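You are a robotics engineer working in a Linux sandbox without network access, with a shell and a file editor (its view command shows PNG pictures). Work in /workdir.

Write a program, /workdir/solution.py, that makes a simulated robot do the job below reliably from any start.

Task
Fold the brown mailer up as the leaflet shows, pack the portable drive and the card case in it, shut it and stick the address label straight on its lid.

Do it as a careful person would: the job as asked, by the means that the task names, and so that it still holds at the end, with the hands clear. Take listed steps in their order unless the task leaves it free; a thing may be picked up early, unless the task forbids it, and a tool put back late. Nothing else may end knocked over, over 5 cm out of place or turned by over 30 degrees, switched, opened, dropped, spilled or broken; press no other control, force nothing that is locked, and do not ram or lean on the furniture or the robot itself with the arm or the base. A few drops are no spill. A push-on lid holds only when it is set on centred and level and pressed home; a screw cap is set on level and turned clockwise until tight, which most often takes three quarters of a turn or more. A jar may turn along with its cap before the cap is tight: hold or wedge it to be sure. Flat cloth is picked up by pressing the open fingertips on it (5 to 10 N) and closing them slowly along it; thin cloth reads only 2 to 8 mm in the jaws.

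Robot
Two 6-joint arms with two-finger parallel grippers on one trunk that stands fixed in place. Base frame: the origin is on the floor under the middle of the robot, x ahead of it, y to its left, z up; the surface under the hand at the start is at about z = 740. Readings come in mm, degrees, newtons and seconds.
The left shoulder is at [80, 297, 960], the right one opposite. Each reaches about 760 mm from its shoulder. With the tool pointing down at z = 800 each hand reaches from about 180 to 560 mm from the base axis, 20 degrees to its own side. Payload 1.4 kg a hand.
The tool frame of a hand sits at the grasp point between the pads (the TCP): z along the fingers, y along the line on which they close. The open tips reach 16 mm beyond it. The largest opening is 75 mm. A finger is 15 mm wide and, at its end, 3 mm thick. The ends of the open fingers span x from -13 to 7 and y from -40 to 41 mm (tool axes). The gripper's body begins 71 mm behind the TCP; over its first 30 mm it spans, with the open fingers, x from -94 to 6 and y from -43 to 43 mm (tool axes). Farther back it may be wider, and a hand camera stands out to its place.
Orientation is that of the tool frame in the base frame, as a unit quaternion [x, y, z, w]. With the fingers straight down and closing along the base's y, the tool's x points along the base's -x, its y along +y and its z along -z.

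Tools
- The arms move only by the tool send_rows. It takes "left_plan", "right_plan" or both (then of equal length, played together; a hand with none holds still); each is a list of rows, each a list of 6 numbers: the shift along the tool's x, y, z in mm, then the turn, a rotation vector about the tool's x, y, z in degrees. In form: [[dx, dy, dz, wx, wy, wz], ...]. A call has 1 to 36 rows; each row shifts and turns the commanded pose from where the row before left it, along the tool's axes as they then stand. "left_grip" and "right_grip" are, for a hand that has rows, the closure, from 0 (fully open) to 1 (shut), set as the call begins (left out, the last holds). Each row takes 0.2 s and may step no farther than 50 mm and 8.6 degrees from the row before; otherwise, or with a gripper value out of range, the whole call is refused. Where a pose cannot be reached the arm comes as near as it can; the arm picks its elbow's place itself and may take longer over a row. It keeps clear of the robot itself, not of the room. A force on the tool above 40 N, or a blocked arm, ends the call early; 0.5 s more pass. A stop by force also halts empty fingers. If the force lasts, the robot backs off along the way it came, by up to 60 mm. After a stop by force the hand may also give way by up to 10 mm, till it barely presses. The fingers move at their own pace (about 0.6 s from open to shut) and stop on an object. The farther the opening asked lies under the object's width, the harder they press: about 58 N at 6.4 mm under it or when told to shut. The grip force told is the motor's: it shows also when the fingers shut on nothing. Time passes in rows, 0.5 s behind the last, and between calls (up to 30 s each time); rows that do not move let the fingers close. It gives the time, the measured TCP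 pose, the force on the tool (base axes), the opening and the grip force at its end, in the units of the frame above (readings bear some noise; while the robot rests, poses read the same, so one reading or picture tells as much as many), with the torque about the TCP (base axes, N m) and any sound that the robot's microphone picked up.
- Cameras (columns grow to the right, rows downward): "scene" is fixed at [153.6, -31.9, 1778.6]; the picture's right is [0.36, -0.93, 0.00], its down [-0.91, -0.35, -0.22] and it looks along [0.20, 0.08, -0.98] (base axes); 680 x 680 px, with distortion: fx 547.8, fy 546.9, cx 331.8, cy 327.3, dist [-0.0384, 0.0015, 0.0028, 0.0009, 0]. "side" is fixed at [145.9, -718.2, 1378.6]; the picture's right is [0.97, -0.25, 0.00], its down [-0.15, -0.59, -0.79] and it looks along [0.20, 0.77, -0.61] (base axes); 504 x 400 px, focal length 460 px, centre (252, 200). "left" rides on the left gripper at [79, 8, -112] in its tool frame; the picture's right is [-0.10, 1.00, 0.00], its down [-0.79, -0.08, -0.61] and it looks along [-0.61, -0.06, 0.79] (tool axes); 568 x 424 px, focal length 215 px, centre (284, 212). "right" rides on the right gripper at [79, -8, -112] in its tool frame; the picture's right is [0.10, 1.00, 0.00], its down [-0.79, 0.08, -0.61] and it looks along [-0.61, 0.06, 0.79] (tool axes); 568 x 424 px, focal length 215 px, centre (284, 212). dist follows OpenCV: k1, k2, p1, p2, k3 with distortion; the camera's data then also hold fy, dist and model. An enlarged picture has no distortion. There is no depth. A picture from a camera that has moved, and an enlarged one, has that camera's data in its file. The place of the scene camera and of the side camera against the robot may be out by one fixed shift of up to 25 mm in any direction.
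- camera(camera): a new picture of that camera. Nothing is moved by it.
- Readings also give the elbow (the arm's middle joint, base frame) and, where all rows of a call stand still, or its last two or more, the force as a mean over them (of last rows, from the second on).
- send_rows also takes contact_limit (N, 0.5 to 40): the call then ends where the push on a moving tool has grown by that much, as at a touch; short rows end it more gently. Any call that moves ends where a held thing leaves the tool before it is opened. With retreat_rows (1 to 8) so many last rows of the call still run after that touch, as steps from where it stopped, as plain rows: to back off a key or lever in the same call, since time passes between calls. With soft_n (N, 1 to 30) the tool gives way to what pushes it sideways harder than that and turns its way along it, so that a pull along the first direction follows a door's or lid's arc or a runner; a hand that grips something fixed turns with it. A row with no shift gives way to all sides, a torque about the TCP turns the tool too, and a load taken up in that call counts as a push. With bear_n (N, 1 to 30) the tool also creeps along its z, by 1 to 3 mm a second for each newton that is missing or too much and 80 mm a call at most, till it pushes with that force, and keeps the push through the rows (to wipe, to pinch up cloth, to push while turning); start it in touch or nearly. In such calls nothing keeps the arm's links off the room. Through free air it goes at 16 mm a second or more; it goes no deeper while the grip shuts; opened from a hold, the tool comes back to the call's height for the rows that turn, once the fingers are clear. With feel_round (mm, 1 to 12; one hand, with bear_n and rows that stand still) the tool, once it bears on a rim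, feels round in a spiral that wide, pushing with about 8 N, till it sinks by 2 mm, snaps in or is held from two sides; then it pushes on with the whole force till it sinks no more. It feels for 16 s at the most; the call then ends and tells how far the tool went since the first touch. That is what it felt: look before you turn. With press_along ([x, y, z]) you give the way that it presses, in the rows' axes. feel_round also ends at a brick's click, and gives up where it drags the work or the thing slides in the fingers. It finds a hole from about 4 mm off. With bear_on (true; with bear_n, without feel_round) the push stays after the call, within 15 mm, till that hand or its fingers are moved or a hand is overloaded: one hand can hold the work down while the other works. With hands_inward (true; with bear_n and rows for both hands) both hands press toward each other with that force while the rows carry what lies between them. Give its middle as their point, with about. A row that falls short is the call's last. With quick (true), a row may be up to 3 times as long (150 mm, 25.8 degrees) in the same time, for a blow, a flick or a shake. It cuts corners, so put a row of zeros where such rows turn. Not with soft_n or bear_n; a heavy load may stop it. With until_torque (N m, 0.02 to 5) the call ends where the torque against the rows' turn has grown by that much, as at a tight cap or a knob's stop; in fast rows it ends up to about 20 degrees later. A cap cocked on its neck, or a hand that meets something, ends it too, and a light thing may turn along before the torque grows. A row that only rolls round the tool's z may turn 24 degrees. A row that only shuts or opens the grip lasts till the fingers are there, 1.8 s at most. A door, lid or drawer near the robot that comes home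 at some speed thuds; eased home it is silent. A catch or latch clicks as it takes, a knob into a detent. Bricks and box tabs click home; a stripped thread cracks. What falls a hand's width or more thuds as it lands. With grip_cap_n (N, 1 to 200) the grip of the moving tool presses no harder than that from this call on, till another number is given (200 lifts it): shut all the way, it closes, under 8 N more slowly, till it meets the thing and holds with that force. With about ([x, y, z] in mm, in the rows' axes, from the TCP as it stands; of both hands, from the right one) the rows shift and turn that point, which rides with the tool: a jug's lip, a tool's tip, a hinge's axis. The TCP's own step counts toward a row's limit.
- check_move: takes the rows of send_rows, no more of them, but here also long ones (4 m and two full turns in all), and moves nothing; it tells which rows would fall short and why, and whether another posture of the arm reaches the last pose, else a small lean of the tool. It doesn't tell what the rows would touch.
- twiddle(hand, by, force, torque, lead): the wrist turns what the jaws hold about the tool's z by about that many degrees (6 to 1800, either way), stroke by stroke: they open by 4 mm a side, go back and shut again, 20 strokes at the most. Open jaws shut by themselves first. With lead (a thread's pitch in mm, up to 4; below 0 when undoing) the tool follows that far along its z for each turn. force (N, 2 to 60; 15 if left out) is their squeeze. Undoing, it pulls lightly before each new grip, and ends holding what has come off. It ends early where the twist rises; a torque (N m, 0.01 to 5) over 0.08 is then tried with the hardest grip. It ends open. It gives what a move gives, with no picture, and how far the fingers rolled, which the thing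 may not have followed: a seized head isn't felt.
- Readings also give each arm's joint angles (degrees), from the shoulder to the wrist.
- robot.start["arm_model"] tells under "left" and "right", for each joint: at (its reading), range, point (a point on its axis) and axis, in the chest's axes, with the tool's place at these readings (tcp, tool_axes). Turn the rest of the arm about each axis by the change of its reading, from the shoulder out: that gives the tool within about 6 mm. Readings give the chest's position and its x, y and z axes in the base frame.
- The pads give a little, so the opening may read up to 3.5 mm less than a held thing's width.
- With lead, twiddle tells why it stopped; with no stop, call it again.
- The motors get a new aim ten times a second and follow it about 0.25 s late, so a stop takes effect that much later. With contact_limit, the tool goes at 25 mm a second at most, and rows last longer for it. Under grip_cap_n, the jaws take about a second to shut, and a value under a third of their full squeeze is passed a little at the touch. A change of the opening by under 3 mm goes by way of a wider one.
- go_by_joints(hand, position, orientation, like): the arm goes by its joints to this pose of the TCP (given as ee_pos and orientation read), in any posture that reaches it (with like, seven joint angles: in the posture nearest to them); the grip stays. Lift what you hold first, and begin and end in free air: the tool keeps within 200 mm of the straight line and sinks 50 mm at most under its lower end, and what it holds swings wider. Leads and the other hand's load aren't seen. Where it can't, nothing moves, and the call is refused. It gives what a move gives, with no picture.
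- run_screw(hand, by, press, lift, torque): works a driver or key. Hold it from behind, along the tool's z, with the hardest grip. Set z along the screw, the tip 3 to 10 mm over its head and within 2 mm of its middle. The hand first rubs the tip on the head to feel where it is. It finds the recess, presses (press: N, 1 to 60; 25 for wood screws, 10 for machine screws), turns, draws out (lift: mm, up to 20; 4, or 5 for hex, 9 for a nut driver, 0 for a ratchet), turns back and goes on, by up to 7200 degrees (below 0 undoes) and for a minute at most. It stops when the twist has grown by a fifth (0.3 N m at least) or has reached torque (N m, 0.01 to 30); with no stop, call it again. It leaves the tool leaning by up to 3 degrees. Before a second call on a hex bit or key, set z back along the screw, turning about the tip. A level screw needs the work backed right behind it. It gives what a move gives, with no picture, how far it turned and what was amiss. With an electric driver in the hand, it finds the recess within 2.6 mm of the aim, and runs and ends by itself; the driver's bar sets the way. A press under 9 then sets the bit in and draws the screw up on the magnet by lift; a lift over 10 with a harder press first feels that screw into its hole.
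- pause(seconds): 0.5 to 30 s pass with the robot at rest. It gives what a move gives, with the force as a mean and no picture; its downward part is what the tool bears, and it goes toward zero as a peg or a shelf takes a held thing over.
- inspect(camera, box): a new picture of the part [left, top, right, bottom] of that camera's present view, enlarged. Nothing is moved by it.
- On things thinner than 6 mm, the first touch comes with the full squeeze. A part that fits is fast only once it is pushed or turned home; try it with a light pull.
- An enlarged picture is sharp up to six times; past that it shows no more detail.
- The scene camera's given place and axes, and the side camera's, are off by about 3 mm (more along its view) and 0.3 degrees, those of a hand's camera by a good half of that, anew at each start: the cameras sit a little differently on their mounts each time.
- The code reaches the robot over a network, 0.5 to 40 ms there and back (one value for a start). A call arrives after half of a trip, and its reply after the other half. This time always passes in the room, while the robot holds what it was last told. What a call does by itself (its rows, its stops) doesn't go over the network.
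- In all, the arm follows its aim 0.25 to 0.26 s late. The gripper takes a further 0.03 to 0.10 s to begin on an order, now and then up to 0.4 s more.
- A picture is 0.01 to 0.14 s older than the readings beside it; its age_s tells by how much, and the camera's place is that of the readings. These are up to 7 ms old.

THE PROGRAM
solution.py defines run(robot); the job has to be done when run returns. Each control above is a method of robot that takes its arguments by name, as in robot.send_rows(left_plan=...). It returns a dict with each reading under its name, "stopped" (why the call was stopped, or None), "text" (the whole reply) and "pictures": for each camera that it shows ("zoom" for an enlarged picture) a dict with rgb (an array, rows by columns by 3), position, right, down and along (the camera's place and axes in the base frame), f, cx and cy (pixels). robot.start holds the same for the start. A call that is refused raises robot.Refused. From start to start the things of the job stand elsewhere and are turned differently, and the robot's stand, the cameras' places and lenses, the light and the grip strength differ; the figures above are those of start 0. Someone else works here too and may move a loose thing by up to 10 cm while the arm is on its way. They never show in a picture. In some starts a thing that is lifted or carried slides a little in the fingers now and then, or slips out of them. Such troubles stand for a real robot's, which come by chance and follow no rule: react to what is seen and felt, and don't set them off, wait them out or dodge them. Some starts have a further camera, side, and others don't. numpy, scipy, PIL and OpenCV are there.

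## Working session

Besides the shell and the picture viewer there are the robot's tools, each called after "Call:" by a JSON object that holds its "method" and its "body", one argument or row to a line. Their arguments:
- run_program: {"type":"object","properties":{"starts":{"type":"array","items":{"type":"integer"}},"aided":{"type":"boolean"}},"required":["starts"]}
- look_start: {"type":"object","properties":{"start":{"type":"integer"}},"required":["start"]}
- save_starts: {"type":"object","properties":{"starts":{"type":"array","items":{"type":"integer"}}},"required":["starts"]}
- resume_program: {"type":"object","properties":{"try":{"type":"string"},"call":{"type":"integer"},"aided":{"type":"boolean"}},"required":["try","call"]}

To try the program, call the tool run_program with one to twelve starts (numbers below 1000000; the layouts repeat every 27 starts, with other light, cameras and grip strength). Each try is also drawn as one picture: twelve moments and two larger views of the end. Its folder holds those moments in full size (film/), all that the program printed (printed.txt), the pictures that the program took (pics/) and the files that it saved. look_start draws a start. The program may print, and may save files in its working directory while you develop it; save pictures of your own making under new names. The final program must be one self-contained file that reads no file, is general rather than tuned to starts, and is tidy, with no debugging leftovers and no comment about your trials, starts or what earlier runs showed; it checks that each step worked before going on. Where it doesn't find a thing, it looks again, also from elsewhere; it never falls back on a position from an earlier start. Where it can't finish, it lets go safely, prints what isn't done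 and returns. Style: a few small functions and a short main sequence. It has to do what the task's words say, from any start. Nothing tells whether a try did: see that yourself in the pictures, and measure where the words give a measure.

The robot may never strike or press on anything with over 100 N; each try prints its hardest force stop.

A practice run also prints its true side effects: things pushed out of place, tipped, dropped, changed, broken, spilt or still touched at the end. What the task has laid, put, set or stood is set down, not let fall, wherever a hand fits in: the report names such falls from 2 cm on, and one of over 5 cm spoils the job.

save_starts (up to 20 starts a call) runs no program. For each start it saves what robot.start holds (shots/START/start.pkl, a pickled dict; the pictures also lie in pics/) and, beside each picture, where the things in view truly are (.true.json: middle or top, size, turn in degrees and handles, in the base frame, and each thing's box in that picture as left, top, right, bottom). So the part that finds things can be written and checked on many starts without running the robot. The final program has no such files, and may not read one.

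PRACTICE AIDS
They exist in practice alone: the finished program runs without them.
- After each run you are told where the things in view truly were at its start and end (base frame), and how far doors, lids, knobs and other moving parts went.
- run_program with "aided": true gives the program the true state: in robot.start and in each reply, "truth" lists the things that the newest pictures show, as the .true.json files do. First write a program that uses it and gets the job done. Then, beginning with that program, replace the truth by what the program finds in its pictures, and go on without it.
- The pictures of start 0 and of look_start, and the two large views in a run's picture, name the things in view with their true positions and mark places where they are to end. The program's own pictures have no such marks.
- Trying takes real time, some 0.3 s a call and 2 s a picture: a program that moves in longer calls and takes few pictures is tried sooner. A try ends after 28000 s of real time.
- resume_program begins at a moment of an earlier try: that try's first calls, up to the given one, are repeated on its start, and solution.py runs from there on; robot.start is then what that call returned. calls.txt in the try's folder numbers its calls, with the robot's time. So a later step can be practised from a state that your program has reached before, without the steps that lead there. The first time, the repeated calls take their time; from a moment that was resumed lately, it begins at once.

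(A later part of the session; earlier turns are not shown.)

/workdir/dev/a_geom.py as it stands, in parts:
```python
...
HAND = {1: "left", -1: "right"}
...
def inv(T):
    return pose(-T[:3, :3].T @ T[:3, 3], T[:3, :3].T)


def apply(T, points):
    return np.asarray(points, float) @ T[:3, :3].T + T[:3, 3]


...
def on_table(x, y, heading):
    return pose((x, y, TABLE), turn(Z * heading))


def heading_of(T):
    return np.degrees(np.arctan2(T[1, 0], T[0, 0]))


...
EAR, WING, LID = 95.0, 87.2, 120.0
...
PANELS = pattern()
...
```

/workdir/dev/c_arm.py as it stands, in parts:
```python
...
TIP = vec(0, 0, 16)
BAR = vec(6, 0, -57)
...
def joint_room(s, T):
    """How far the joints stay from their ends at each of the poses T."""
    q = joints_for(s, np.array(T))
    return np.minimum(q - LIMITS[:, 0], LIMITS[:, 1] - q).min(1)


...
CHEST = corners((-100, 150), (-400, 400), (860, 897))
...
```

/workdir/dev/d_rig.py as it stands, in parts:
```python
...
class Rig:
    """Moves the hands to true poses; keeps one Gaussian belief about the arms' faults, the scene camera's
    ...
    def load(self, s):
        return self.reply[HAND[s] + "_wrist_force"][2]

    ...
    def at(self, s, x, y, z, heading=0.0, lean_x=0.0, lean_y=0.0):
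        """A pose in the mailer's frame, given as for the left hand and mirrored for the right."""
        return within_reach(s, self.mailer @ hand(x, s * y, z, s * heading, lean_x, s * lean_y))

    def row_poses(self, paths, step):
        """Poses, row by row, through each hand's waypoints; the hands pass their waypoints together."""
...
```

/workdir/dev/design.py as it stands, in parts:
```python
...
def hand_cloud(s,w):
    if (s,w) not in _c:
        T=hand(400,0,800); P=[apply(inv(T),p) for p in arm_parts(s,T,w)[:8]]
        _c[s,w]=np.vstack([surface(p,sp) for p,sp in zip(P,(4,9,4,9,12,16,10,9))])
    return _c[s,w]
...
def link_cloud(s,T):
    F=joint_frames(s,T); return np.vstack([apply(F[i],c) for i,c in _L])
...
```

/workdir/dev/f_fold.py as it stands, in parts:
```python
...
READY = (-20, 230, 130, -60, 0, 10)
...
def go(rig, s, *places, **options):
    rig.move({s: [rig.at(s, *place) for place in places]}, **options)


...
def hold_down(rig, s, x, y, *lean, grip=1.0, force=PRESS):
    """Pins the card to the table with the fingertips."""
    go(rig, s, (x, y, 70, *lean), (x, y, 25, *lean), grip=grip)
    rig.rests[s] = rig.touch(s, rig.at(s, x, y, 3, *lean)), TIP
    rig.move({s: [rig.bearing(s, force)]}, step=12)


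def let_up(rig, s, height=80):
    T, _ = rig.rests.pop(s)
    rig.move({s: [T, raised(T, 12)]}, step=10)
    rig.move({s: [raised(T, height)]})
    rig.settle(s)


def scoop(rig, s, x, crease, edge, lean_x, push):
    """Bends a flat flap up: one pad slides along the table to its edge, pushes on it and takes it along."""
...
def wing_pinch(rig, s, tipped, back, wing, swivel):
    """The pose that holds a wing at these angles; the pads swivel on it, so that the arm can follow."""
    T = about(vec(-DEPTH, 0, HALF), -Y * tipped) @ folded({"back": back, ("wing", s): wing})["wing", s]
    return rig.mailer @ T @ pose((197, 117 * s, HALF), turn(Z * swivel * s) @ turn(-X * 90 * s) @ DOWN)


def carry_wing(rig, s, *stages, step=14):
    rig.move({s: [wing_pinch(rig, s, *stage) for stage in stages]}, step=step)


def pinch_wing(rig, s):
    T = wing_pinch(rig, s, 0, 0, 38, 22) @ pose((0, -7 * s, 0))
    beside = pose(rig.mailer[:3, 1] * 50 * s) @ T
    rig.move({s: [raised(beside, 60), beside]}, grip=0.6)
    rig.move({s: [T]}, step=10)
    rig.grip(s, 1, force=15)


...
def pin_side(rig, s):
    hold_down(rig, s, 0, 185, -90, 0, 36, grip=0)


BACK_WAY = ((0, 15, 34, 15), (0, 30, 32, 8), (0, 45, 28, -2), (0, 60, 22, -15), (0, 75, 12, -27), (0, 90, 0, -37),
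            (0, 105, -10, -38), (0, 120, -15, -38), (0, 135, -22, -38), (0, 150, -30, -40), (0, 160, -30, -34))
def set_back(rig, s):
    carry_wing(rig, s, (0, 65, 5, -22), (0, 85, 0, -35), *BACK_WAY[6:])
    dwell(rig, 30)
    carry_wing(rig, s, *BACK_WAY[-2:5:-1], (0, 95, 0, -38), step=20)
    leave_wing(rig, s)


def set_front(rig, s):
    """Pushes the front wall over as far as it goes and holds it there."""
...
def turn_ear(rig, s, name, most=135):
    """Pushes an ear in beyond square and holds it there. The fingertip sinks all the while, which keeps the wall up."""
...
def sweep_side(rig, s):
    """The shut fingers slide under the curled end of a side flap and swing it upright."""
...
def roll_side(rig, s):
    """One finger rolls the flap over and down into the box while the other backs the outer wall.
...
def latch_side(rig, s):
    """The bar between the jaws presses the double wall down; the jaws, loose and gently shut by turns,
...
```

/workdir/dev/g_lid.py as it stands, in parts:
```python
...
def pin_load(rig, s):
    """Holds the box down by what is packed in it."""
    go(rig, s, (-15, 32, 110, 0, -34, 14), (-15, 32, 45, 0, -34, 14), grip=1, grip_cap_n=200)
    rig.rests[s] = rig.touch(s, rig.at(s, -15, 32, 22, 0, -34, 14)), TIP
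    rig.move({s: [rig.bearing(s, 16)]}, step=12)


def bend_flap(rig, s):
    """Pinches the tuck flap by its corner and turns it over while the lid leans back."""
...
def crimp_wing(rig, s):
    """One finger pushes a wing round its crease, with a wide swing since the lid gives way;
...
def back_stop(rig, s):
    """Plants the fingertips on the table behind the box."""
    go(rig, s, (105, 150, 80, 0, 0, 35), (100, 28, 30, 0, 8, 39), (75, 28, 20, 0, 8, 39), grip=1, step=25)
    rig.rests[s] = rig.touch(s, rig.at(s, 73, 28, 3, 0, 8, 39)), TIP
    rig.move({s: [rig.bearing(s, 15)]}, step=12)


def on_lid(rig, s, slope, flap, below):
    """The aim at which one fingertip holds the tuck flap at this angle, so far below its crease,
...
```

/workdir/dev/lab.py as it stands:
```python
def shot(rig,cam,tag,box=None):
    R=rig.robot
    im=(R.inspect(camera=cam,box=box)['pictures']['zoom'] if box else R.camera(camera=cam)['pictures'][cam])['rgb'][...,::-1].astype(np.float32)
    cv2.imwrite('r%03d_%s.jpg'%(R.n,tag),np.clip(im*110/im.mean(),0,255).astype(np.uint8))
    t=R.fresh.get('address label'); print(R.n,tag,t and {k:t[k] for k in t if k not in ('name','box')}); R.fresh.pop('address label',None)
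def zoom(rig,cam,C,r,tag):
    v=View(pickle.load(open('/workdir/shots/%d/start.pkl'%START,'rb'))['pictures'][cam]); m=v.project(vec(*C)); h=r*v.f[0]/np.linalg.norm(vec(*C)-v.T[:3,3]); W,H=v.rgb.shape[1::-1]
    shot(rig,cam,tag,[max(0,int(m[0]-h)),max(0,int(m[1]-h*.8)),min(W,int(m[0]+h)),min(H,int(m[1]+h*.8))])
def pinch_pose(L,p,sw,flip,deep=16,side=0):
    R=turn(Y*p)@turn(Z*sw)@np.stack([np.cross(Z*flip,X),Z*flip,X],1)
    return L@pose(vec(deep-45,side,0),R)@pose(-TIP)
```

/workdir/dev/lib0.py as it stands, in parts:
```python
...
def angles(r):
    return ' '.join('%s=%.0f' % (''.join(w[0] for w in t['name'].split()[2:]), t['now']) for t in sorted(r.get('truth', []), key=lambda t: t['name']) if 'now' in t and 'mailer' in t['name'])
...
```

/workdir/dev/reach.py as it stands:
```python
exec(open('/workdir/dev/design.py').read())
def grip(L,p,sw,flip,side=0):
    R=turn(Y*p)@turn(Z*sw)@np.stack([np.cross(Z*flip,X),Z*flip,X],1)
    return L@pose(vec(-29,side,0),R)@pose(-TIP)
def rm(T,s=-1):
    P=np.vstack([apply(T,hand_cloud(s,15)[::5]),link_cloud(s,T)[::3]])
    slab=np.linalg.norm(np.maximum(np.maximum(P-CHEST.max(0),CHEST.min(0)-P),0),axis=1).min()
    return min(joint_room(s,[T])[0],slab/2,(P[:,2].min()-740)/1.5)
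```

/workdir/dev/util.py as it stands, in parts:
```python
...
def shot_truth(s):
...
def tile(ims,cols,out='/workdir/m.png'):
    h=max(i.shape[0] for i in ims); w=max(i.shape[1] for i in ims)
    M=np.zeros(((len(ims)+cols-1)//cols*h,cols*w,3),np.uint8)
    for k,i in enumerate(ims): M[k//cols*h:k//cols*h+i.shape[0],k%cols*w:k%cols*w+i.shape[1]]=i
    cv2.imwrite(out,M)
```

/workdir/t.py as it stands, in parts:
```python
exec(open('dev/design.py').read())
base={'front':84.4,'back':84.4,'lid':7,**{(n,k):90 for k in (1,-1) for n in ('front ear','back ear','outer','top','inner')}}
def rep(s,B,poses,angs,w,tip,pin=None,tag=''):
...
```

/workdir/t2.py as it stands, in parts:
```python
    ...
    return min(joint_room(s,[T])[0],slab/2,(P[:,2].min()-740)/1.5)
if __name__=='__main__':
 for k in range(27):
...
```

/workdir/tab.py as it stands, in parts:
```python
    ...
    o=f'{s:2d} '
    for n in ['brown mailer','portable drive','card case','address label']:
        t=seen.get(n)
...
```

View /workdir/m.png

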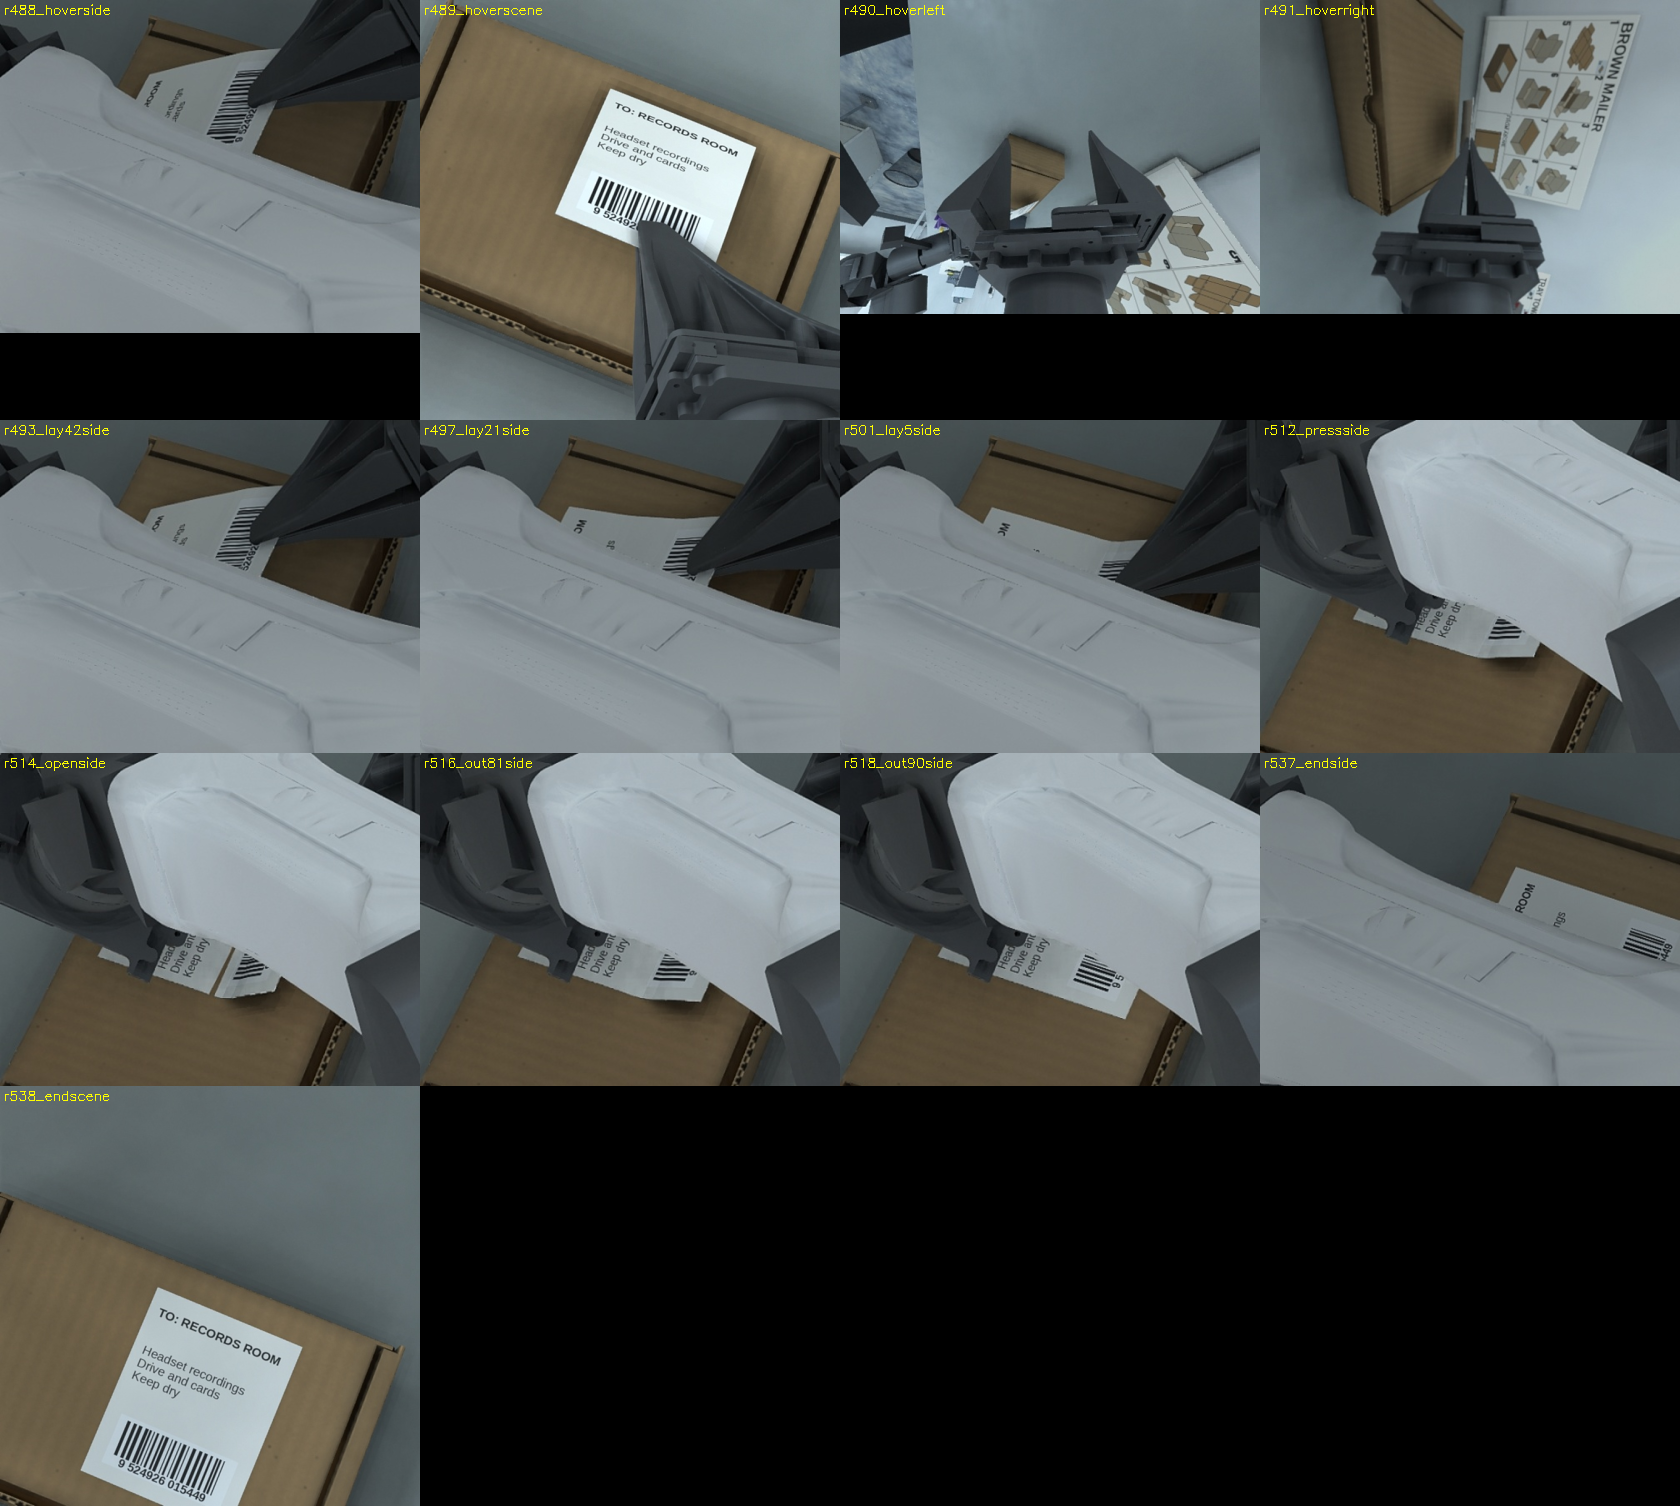

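```bash
cd /workdir
cat > t3.py <<'E'
exec(open("dev/reach.py").read())
leaf=pickle.load(open('leaf.pkl','rb')); ims=[]
for k in range(27):
    B,th=shot_truth(k); _,xl,yl=leaf[k]; S=0.36; im=np.full((290,400,3),255,np.uint8)
    px=lambda P:(np.c_[(520-np.array(P)[:,1])*S,(880-np.array(P)[:,0])*S]).astype(np.int32)
    cv2.fillPoly(im,[px([(xl-480,yl+470),(xl+100,yl+470),(xl+100,-700),(xl-480,-700)])],(215,215,215))
    cv2.polylines(im,[px([(xl,yl+208),(xl,yl-208)])],False,(0,0,255),2); cv2.polylines(im,[px([(150,400),(150,-400)])],False,(0,0,0),1)
    cv2.polylines(im,[px([(xl-480,yl-445),(xl,yl-445)])],False,(200,0,200),1)
    for n,p in PANELS.items(): cv2.fillPoly(im,[px(apply(B,p[3]))],(70,120,170))
    for n,c in (('portable drive',(255,0,0)),('card case',(0,200,230)),('address label',(255,255,255))):
        t=th[n]; T=on_table(*t['centre'][:2],t['yaw']); a,b=t['size'][:2]
        if n[0]=='a': cv2.fillPoly(im,[px(apply(T,[(-60,-21,0),(60,-21,0),(60,97,0),(-60,97,0)]))],(50,50,50))
        cv2.fillPoly(im,[px(apply(T,[(-a/2,-b/2,0),(a/2,-b/2,0),(a/2,b/2,0),(-a/2,b/2,0)]))],c)
    cv2.drawMarker(im,tuple(px([(400,0)])[0].tolist()),(0,150,0),0,12,2)
    cv2.putText(im,'%d xe%d yl%d m%d,%d,%d'%(k,xl-480,yl,*B[:2,3],heading_of(B)),(3,14),0,0.5,(0,0,0),1); ims.append(im)
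tile(ims,5)
E
python3 t3.py
```

```text
(no output)
```

View /workdir/m.png

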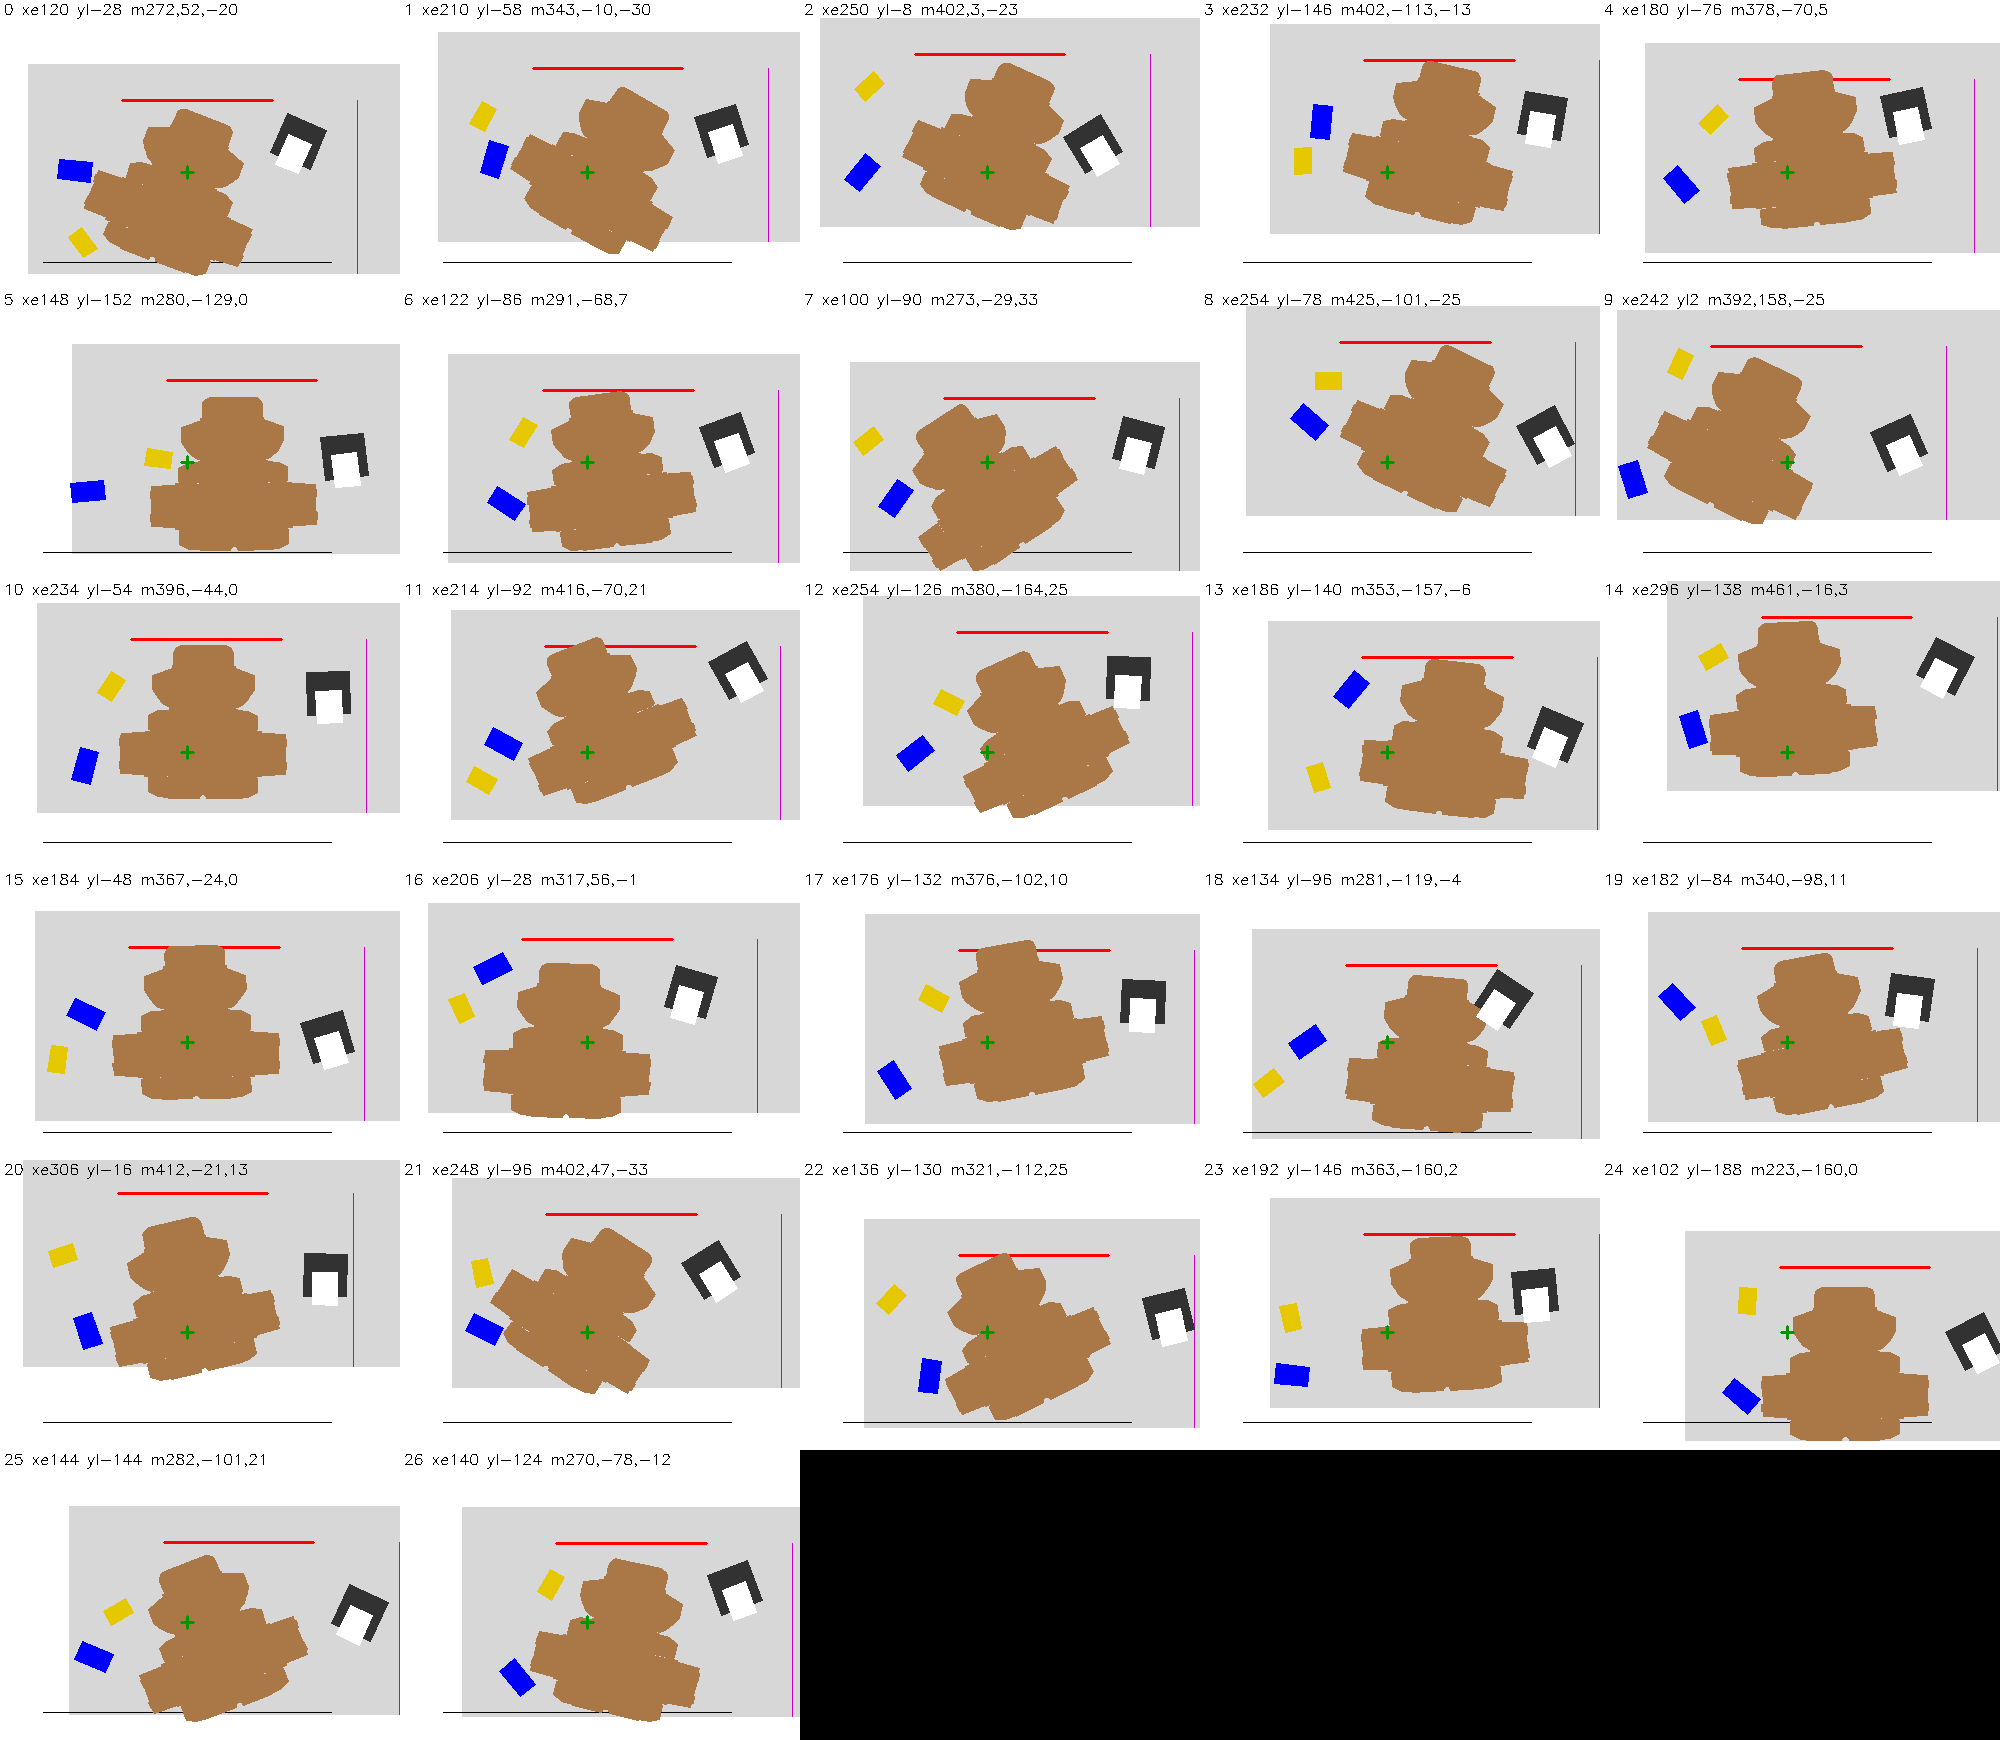

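```bash
cd /workdir; cat dev/design.py | head -60; cat runs/030_start10/printed.txt | tail -12 | cut -c1-200; cat runs/041_start10/printed.txt | head -8 | cut -c1-200
```

```text
import glob
for f in sorted(glob.glob('/workdir/dev/[a-h]_*.py'))+['/workdir/dev/util.py']: exec(open(f).read())
from scipy.spatial import ConvexHull
def surface(part,sp):
    H=ConvexHull(part+np.random.default_rng(0).normal(0,1e-3,part.shape)); out=[]
    for a,b,c in part[H.simplices]:
        n=int(max(np.linalg.norm(a-b),np.linalg.norm(a-c),np.linalg.norm(b-c))/sp)+1
        out+=[a+(b-a)*i/n+(c-a)*j/n for i in range(n+1) for j in range(n+1-i)]
    out=np.array(out); _,k=np.unique((out/sp).round(),axis=0,return_index=True); return out[k]
_c={}
def hand_cloud(s,w):
    if (s,w) not in _c:
        T=hand(400,0,800); P=[apply(inv(T),p) for p in arm_parts(s,T,w)[:8]]
        _c[s,w]=np.vstack([surface(p,sp) for p,sp in zip(P,(4,9,4,9,12,16,10,9))])
    return _c[s,w]
_L=[(i,surface(p,14)) for i,p in LINKS[1:]]
def link_cloud(s,T):
    F=joint_frames(s,T); return np.vstack([apply(F[i],c) for i,c in _L])
FIELD={}
for n,p in PANELS.items():
    m=np.ones((900,900),np.uint8); cv2.fillPoly(m,[(p[3][:,:2]+400).round().astype(np.int32)],0); FIELD[n]=cv2.distanceTransform(m,cv2.DIST_L2,5)
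def panel_dist(P,angles,names=None):
    poses=folded(angles); out={}
    for n in names or PANELS:
        q=apply(inv(poses[n]),P); i=np.clip(q[...,:2]+400.5,0,899).astype(int)
        out[n]=np.hypot(FIELD[n][i[...,1],i[...,0]],q[...,2]-HALF)-HALF
    return out
def clearance(s,T,B,angles,w=0,tip=20):
    """clearances of the hand (tool pose T, world) apart from its last `tip` mm"""
    C=hand_cloud(s,w); C=C[C[:,2]<16-tip]; P=apply(T,C); Q=apply(inv(B),P)
    d={k:v.min() for k,v in panel_dist(Q,angles).items()}; d['table']=Q[:,2].min()
    L=apply(inv(B),link_cloud(s,T)); k,v=min(((k,v.min()) for k,v in panel_dist(L,angles).items()),key=lambda kv:kv[1]); d['arm:'+nm(k)]=v
    d['slab']=np.linalg.norm(np.maximum(P-[150,400,897],0),axis=1).min()
    return d
def render(B,angles,hands,eye,look,f=700,size=(480,400),extra=()):
    z=unit(vec(*look)-eye); x=unit(np.cross(z,Z)); R=np.stack([x,np.cross(z,x),z],1); Ci=inv(B@pose(eye,R))
    W,H=size; im=np.full((H,W,3),235,np.uint8); zb=np.full((H,W),1e9); tris=[]
    poses=folded(angles)
    for n,p in PANELS.items(): tris.append((apply(B@poses[n],p[3]),(60,130,190)))
    parts=[(p,(90,90,90) if s>0 else (130,90,70)) for s,T,w in hands for p in arm_parts(s,T,w)]+[(p,(60,60,200)) for p in extra]
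    for p,col in parts:
        for t in p[ConvexHull(p+np.random.default_rng(0).normal(0,1e-3,p.shape)).simplices]: tris.append((t,col))
    yy,xx=np.mgrid[:H,:W]; ray=np.stack([(xx-W/2)/f,(yy-H/2)/f,xx*0+1],-1)
    for t,col in tris:
        q=apply(Ci,t)
        if q[:,2].min()<30: continue
        n=unit(np.cross(q,np.roll(q,-1,0)).sum(0)); px=(q[:,:2]/q[:,2:]*f+[W/2,H/2]).astype(np.int32)
        m=np.zeros((H,W),np.uint8); cv2.fillPoly(m,[px],1)
        if len(t)>3: cv2.polylines(m,[px],True,2)
        k=m>0; d=(n@q[0])/(ray[k]@n+1e-9); d=np.clip(d,q[:,2].min(),q[:,2].max()); ok=d<zb[k]; idx=tuple(a[ok] for a in np.nonzero(k))
        zb[idx]=d[ok]; im[idx]=np.clip(np.array(col)*(0.6+0.7*abs(n@unit(vec(.3,.6,.7))))*np.where(m[idx]==2,0.4,1)[:,None],0,255)
    return im
def search(s,B,way,w=0,tip=20,alist=range(-150,91,15),leanmax=60,want=12,prefer=None,other=None,ignore=()):
    """way: list of (tip xyz, angles); Viterbi over orientations"""
    O=np.array([(a,lx,ly) for a in alist for lx in range(-60,61,10) for ly in range(-60,61,10) if np.hypot(lx,ly)<=leanmax],float)
    R=np.array([hand(0,0,0,s*a,lx,s*ly) for a,lx,ly in O]); C=hand_cloud(s,w); C=C[C[:,2]<16-tip][::3]; costs=[]
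    for k,(p,ang) in enumerate(way):
        T=R.copy(); T[:,:3,3]+=vec(*p)*[1,s,1]; room=joint_room(s,B@T); ok=room>3
        Q=C@T[ok,:3,:3].transpose(0,2,1)+T[ok,None,:3,3]
        d=np.min([v.min(1) for n,v in panel_dist(Q,ang).items() if n not in ignore]+[Q[...,2].min(1)],0)
45 look[1, 'scene'] q0.92 box [398.1 -43.5  -0.1] true 400 -43 742 0 t0 wL=20/22
CK wing 45
55 in [197 123   3   0 -18  48] F[-5  1  2]  box [398.1 -43.5  -0.1] true 400 -43 741 0 t0 wL=20/27
57 10 [195 115  21   0 -18  48] F[-4  2  1]  box [398.1 -43.5  -0.1] true 400 -43 741 0 t0 wL=27/42
59 20 [190 104  39   0 -15  47] F[-1  2 -1]  box [398.1 -43.5  -0.1] true 400 -43 741 0 t0 back=1/5 wL=42/57
61 35 [170  81  76   0  -9  48] F[-3  0  0]  box [398.1 -43.5  -0.1] true 400 -43 741 0 t0 back=5/0 wL=57/40
63 60 [124  73 112   0  -2  48] F[ 4 -2  0]  box [398.1 -43.5  -0.1] true 400 -43 741 0 t0 wL=40/40
65 90 [ 60  64 120   0   5  45] F[ 3 -1  0]  box [398.1 -43.5  -0.1] true 400 -43 741 0 t0 wL=40/40
67 115 [ 11  55 102   0   6  35] F[ 4  0 -1]  box [398.1 -43.5  -0.1] true 400 -43 741 0 t0 wL=40/?
68   box [398.1 -43.5  -0.1] true 400 -43 741 0 t0 wL=40/?
72 look[1, 'scene'] q0.39 box [398.1 -43.5  -0.1] true 400 -42 741 0 t0 wL=40/40
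CK back1 72
59 tip [ 59 103 228 -40 -28  60] F[3 0 0]  box [398.1 -43.5  -0.1] true 374 -46 793 -2 t56 front=1/56 back=-0/5 wL=20/34
65 look[-1, 'scene'] q0.96 box [398.7 -52.4  -0.7] true 400 -52 741 -1 t0 front=24/25 lid=3/3 wL=37/37
CK tipped 65
  TXT 74 the right forearm leant on something, up to 7 N
75 up [  50  113  126 -105   -7   49] F[6 8 3]  box [398.7 -52.4  -0.7] true 404 -53 741 -3 t0 front=24/25 back=-1/92 lid=3/12 wL=37/-1
  TXT 76 the right forearm leant on something, up to 6 N
83 look[1, -1, 'scene'] q0.88 box [402.9 -52.9  -3. ] true 405 -53 742 -3 t0 front=25/25 back=39/39 wL=17/16
CK back1 83
```

```bash
cd /workdir; cat > dev/dry.py <<'E'
exec(open('/workdir/dev/design.py').read())
tr=say=ck=peek=lambda *a,**k:None
class Dry(Rig):
    def __init__(r,x,y,h=0,angles={}):
        r.mean=np.r_[np.zeros(44),x,y,h]; r.angles={**{n:0. for n in PANELS if n!='floor'},**angles}; r.clicks=0; r.rests={}; r.unsure=set()
        r.aim={s:r.at(s,*READY) for s in HAND}; r.log=[]; r.w={1:0,-1:0}; r.robot=r; r.reply={'text':''}
    def reading(r,s): return r.aim[s]
    def opening(r,s): return r.w[s]
    def load(r,s): return 10
    def pause(r,seconds): return {'text':'click'}
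    def look(r,*a,guesses=({},),**k): r.angles.update(guesses[0]); return 1.0
    def touch(r,s,T,*a,**k): r.move({s:[T]}); return T
    def move(r,paths,step=40,grip=None,**k):
        poses=r.row_poses(paths,max(step,25))
        for s in poses:
            if grip is not None: r.w[s]=75*(1-grip)
            r.log+=[(s,T,r.w[s]) for T in poses[s]]; r.aim[s]=poses[s][-1]
    def grip(r,s,closure,force=0): r.w[s]=75*(1-closure)
    def pushing(r,s,T,force,part=TIP):
        A=Rig.pushing(r,s,T,force,part); r.pushed=getattr(r,'pushed',[])+[(s,A)]; return T
def score(r):
    out={}
    for s in HAND:
        P=[T for k,T,w in r.log if k==s]
        if not P: continue
        j=joint_room(s,P+[A for k,A in getattr(r,'pushed',[]) if k==s]).min(); d=1e3
        for T in P[::2]:
            Q=np.vstack([apply(T,hand_cloud(s,30)[::6]),link_cloud(s,T)[::6]]); d=min(d,np.linalg.norm(np.maximum(np.maximum(Q-CHEST.max(0),CHEST.min(0)-Q),0),axis=1).min())
        out[s]=(j,d)
    return out
def heights(r):
    H=np.full((100,110),255.)
    for s,T,w in r.log:
        Q=apply(inv(r.mailer),np.vstack([apply(T,hand_cloud(s,int(round(w/15))*15)),link_cloud(s,T)])); i=np.clip(((450-Q[:,0])/8).astype(int),0,99); j=np.clip(((550-Q[:,1])/10).astype(int),0,109); np.minimum.at(H,(i,j),Q[:,2])
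    return H
E
cat > t3.py <<'E'
exec(open("dev/dry.py").read())
UP={'back':88,'front':86,'lid':4}; EARS={**UP,**{(n,s):82 for n in ('front ear','back ear') for s in HAND}}; SIDES={**EARS,**{(n,s):90 for n in ('outer','top','inner') for s in HAND}}
def wing(r): hold_down(r,-1,180,20,-40,-28,20); scoop(r,1,195,WING,141,-25,10); let_up(r,-1)
def tip(r):
    hold_down(r,-1,-95,30,-90,0,15); pinch_wing(r,1); carry_wing(r,1,(10,0,36,20),(30,0,33,10),(62,0,30,-10),(45,0,32,4),(28,0,35,16)); let_up(r,-1); carry_wing(r,1,(0,3,38,16))
def back1(r):
    r.aim[1]=wing_pinch(r,1,0,3,38,16); hold_down(r,-1,-10,80,-120,-20,40); carry_wing(r,1,*BACK_WAY[:7]); carry_wing(r,1,(0,85,0,-35),(0,65,5,-22),(0,50,10,-10)); let_up(r,-1)
def back2(r): r.aim[1]=wing_pinch(r,1,0,50,10,-10); pin_side(r,-1); set_back(r,1)
def front(r): set_front(r,1)
def earsL(r): turn_ear(r,1,'back ear'); turn_ear(r,1,'front ear')
def earsR(r): pin_side(r,1); turn_ear(r,-1,'back ear'); turn_ear(r,-1,'front ear')
def sd(r,s): scoop(r,s,0,165,228.3,-20,13); sweep_side(r,s); roll_side(r,s); latch_side(r,s)
def sideL(r): hold_down(r,-1,-5,48,0,-30,5); sd(r,1)
def sideR(r): r.rests[1]=(r.at(1,30,95,20,0,-48,-3),BAR); sd(r,-1)
def flap(r): pin_load(r,-1); bend_flap(r,1)
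def wingL(r): crimp_wing(r,1)
def wingR(r): pin_load(r,1); crimp_wing(r,-1)
def shut(r):
    back_stop(r,-1); r.angles['flap']=58; go(r,1,(30,200,225,-90,0,50))
    for st in [(88,58,30),(58,66,30),(41,88,30),(29,106,30),(14,100,28),(-3,86,-4)]: r.move({1:[on_lid(r,1,*st)]})
ST=[(wing,{}),(tip,{}),(back1,{}),(back2,{}),(front,UP),(earsL,UP),(earsR,UP),(sideL,EARS),(sideR,EARS),(flap,SIDES),(wingL,SIDES),(wingR,SIDES),(shut,SIDES)]
if __name__=='__main__':
  ims=[]
  for f,a in ST:
    print(f.__name__)
    for x in ((290,320,360,400,440,480) if f in (wing,tip,back1) else (340,370,400,430,460)):
        o='  x%d'%x
        for y in (-150,-100,-50,0,50,100,150,200):
            r=Dry(x,y,0,a); f(r); sc=score(r); s=min(sc,key=lambda s:min(sc[s][0],sc[s][1]/3)); j,d=sc[s]
            o+=' %9s'%('.' if j>5 and d>16 else '%sj%d/d%d'%(HAND[s][0],j,d))
        print(o)
    r=Dry(400,0,0,a); f(r); H=heights(r); im=np.full(H.shape+(3,),255,np.uint8); im[H<130]=(200,230,200); im[H<85]=(120,200,255); im[H<45]=(60,120,255); im[H<25]=(0,0,200)
    im=cv2.resize(im,None,fx=4,fy=3.2,interpolation=cv2.INTER_NEAREST)
    for u in range(-300,451,100): cv2.line(im,(0,int((450-u)*.4)),(440,int((450-u)*.4)),(0,0,0) if u==0 else (170,170,170))
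    for v in range(-500,501,100): cv2.line(im,(int((550-v)*.4),0),(int((550-v)*.4),320),(0,0,0) if v==0 else (170,170,170))
    cv2.putText(im,f.__name__,(3,14),0,.5,(0,0,0)); ims.append(im)
  tile(ims,4)
E
time python3 t3.py
```

```text
wing
  x290         .         .         .         .         .         .         .  rj-2/d89
  x320         .         .         .         .         .         .         .  rj-3/d86
  x360         .         .         .         .         .         . rj-5/d103  rj-5/d71
  x400 lj-9/d126         .         .         .         . rj-3/d118  rj-2/d99  rj-5/d65
  x440 lj-5/d126 lj-5/d139 lj-3/d150         . rj-9/d123         .  rj-5/d85 rj-19/d59
  x480 lj-5/d121 lj-6/d137 rj-3/d153 rj-6/d137         . rj-5/d102 rj-13/d78 rj-47/d64
tip
  x290  rj26/d15  rj33/d15  rj36/d15  rj38/d15  rj40/d15  rj40/d15  rj37/d15  rj28/d15
  x320         .         .         .         .         .         .         .         .
  x360         .         .         .         .         .         .         .         .
  x400         .         .         .         .         .         .         . lj-5/d138
  x440 lj-18/d130 lj-6/d152         .         .         . lj-6/d160 lj-19/d148 lj-40/d138
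  x480 lj-56/d124 lj-45/d139 lj-38/d151 lj-35/d151 lj-38/d160 lj-45/d150 lj-58/d138 lj-76/d128
back1
  x290   rj2/d63         .         .         .         .  lj4/d116 lj-12/d116 lj-26/d116
  x320   rj2/d93         .         .  rj14/d15         .  rj31/d15 lj-12/d143 lj-29/d143
  x360  rj3/d133         .         .         .         .  lj0/d181 lj-29/d150 lj-41/d142
  x400  rj3/d173         .         .         .         . lj-19/d162 lj-38/d148 lj-60/d129
  x440  rj4/d213         .         . lj-3/d168 lj-22/d169 lj-50/d151 lj-74/d141 lj-97/d138
  x480 lj-38/d130 lj-31/d145 lj-34/d152 lj-44/d158 lj-61/d154 lj-88/d153 lj-112/d145 lj-133/d133
back2
  x340   lj23/d0   lj13/d0    lj4/d0   lj-3/d0   lj-7/d0  lj-24/d0  lj-59/d0  lj-60/d0
  x370   lj24/d1   lj17/d0    lj8/d0    lj2/d0   lj-2/d4 lj-23/d20 lj-51/d22 lj-57/d17
  x400  lj23/d15         .         .         .  lj-4/d35 lj-22/d42 lj-45/d48 lj-59/d48
  x430         .         .         .   lj4/d33 lj-12/d42 lj-36/d58 lj-59/d72 lj-80/d80
  x460 lj-14/d60 lj-10/d56 lj-14/d55 lj-24/d58 lj-42/d68 lj-65/d84 lj-87/d96 lj-107/d110
front
  x340  lj38/d14  lj39/d14  lj39/d14  lj38/d14  lj36/d14  lj26/d14  lj17/d14  lj10/d14
  x370         .         .         .         .         .         .         .         .
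  x400         .         .         .         .         .         .         .         .
  x430         .         .         .         .         .         .         .         .
  x460         .         .         .         .         .         .         .         .
earsL
  x340         .         .   lj7/d14    lj6/d9   lj7/d10  lj-4/d15  lj-6/d19  lj-6/d23
  x370         .         .         .         .         .   lj0/d43  lj-4/d46  lj-3/d50
  x400         .         .         .         .         .         .  lj-5/d78  lj-1/d80
  x430         .         .         .         .         .         . lj-5/d107 lj-1/d112
  x460         .         .         .         .         .         . lj-2/d137 lj-2/d141
earsR
  x340  rj-6/d19  rj-4/d15   rj7/d10    rj6/d9   rj7/d14         .  lj4/d142  lj2/d147
  x370  rj-4/d46   rj0/d43         .         .         .         .         .  lj2/d175
  x400  rj-5/d74         .         .         .         .         .         .  lj3/d196
  x430 rj-5/d103         .         .         .         .         .         .  lj3/d194
  x460 rj-2/d132         .         .         .         .         .         .  lj3/d191
sideL
  x340         .         .         .         .         .         .         .         .
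  x370         .         .         .         .         .         .         .         .
  x400         .         .         .         .         .         .         .         .
  x430         .         .         .         .         .         .         .         .
  x460         .         .         .         .         .         .         . rj-9/d101
sideR
  x340         .         .         .         .         .         .         .         .
  x370         .         .         .         .         .         .         .         .
  x400         .         .         .         .         .         .         .         .
  x430         .         .         .         .         .         .         .         .
  x460         .         .         .         .         .         .         .         .
flap
  x340  rj13/d12   rj11/d0   rj19/d0   rj29/d0  lj-4/d24  lj-7/d23  lj-7/d26 lj-12/d29
  x370         .         .         .   lj4/d53   lj0/d50  lj-1/d50  lj-1/d53  lj-3/d53
  x400         .         .         .         .         .   lj4/d80   lj3/d82  lj-5/d83
  x430 lj-4/d126         .         .         .         .         . lj-1/d112 lj-10/d115
  x460 lj-27/d145 lj-10/d146         .         .  lj4/d139 lj-1/d139 lj-10/d142 lj-25/d145
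wingL
  x340         .         .         .         .         . lj-4/d152 lj-4/d151 lj-5/d149
  x370         .         .         .         .         . lj-2/d181 lj-3/d179 lj-3/d181
  x400         .         .         .         .         .  lj0/d208  lj0/d207 lj-2/d209
  x430         .         .         .         .         .  lj1/d215  lj0/d213  lj1/d206
  x460         .         .         .         .         .  lj0/d200  lj0/d199  lj0/d192
wingR
  x340 rj-4/d151 rj-4/d152   lj39/d0   lj29/d0   lj19/d0   lj11/d0  lj13/d13  lj10/d13
  x370 rj-3/d181 rj-2/d181         .         .         .         .         .         .
  x400  rj0/d210  rj0/d211         .         .         .         .         .         .
  x430  rj0/d214  rj1/d216         .         .         .         .         .         .
  x460  rj0/d200  rj0/d201         .         .         .         .         .         .
shut
  x340         .         .         .         .         .  lj-2/d71 lj-12/d71 lj-19/d71
  x370         .         .         .         .         . lj-1/d100 lj-10/d100 lj-19/d100
  x400         .         .         .         .         .  lj0/d113 lj-9/d113 lj-19/d113
  x430 lj-3/d156         .         .         .         .  lj2/d135 lj-8/d141 lj-18/d141
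  x460 lj-28/d138 lj-7/d173         .         .         .  lj3/d161 lj-7/d168 rj-28/d92
real	0m17.848s
user	0m17.652s
sys	0m0.152s
```

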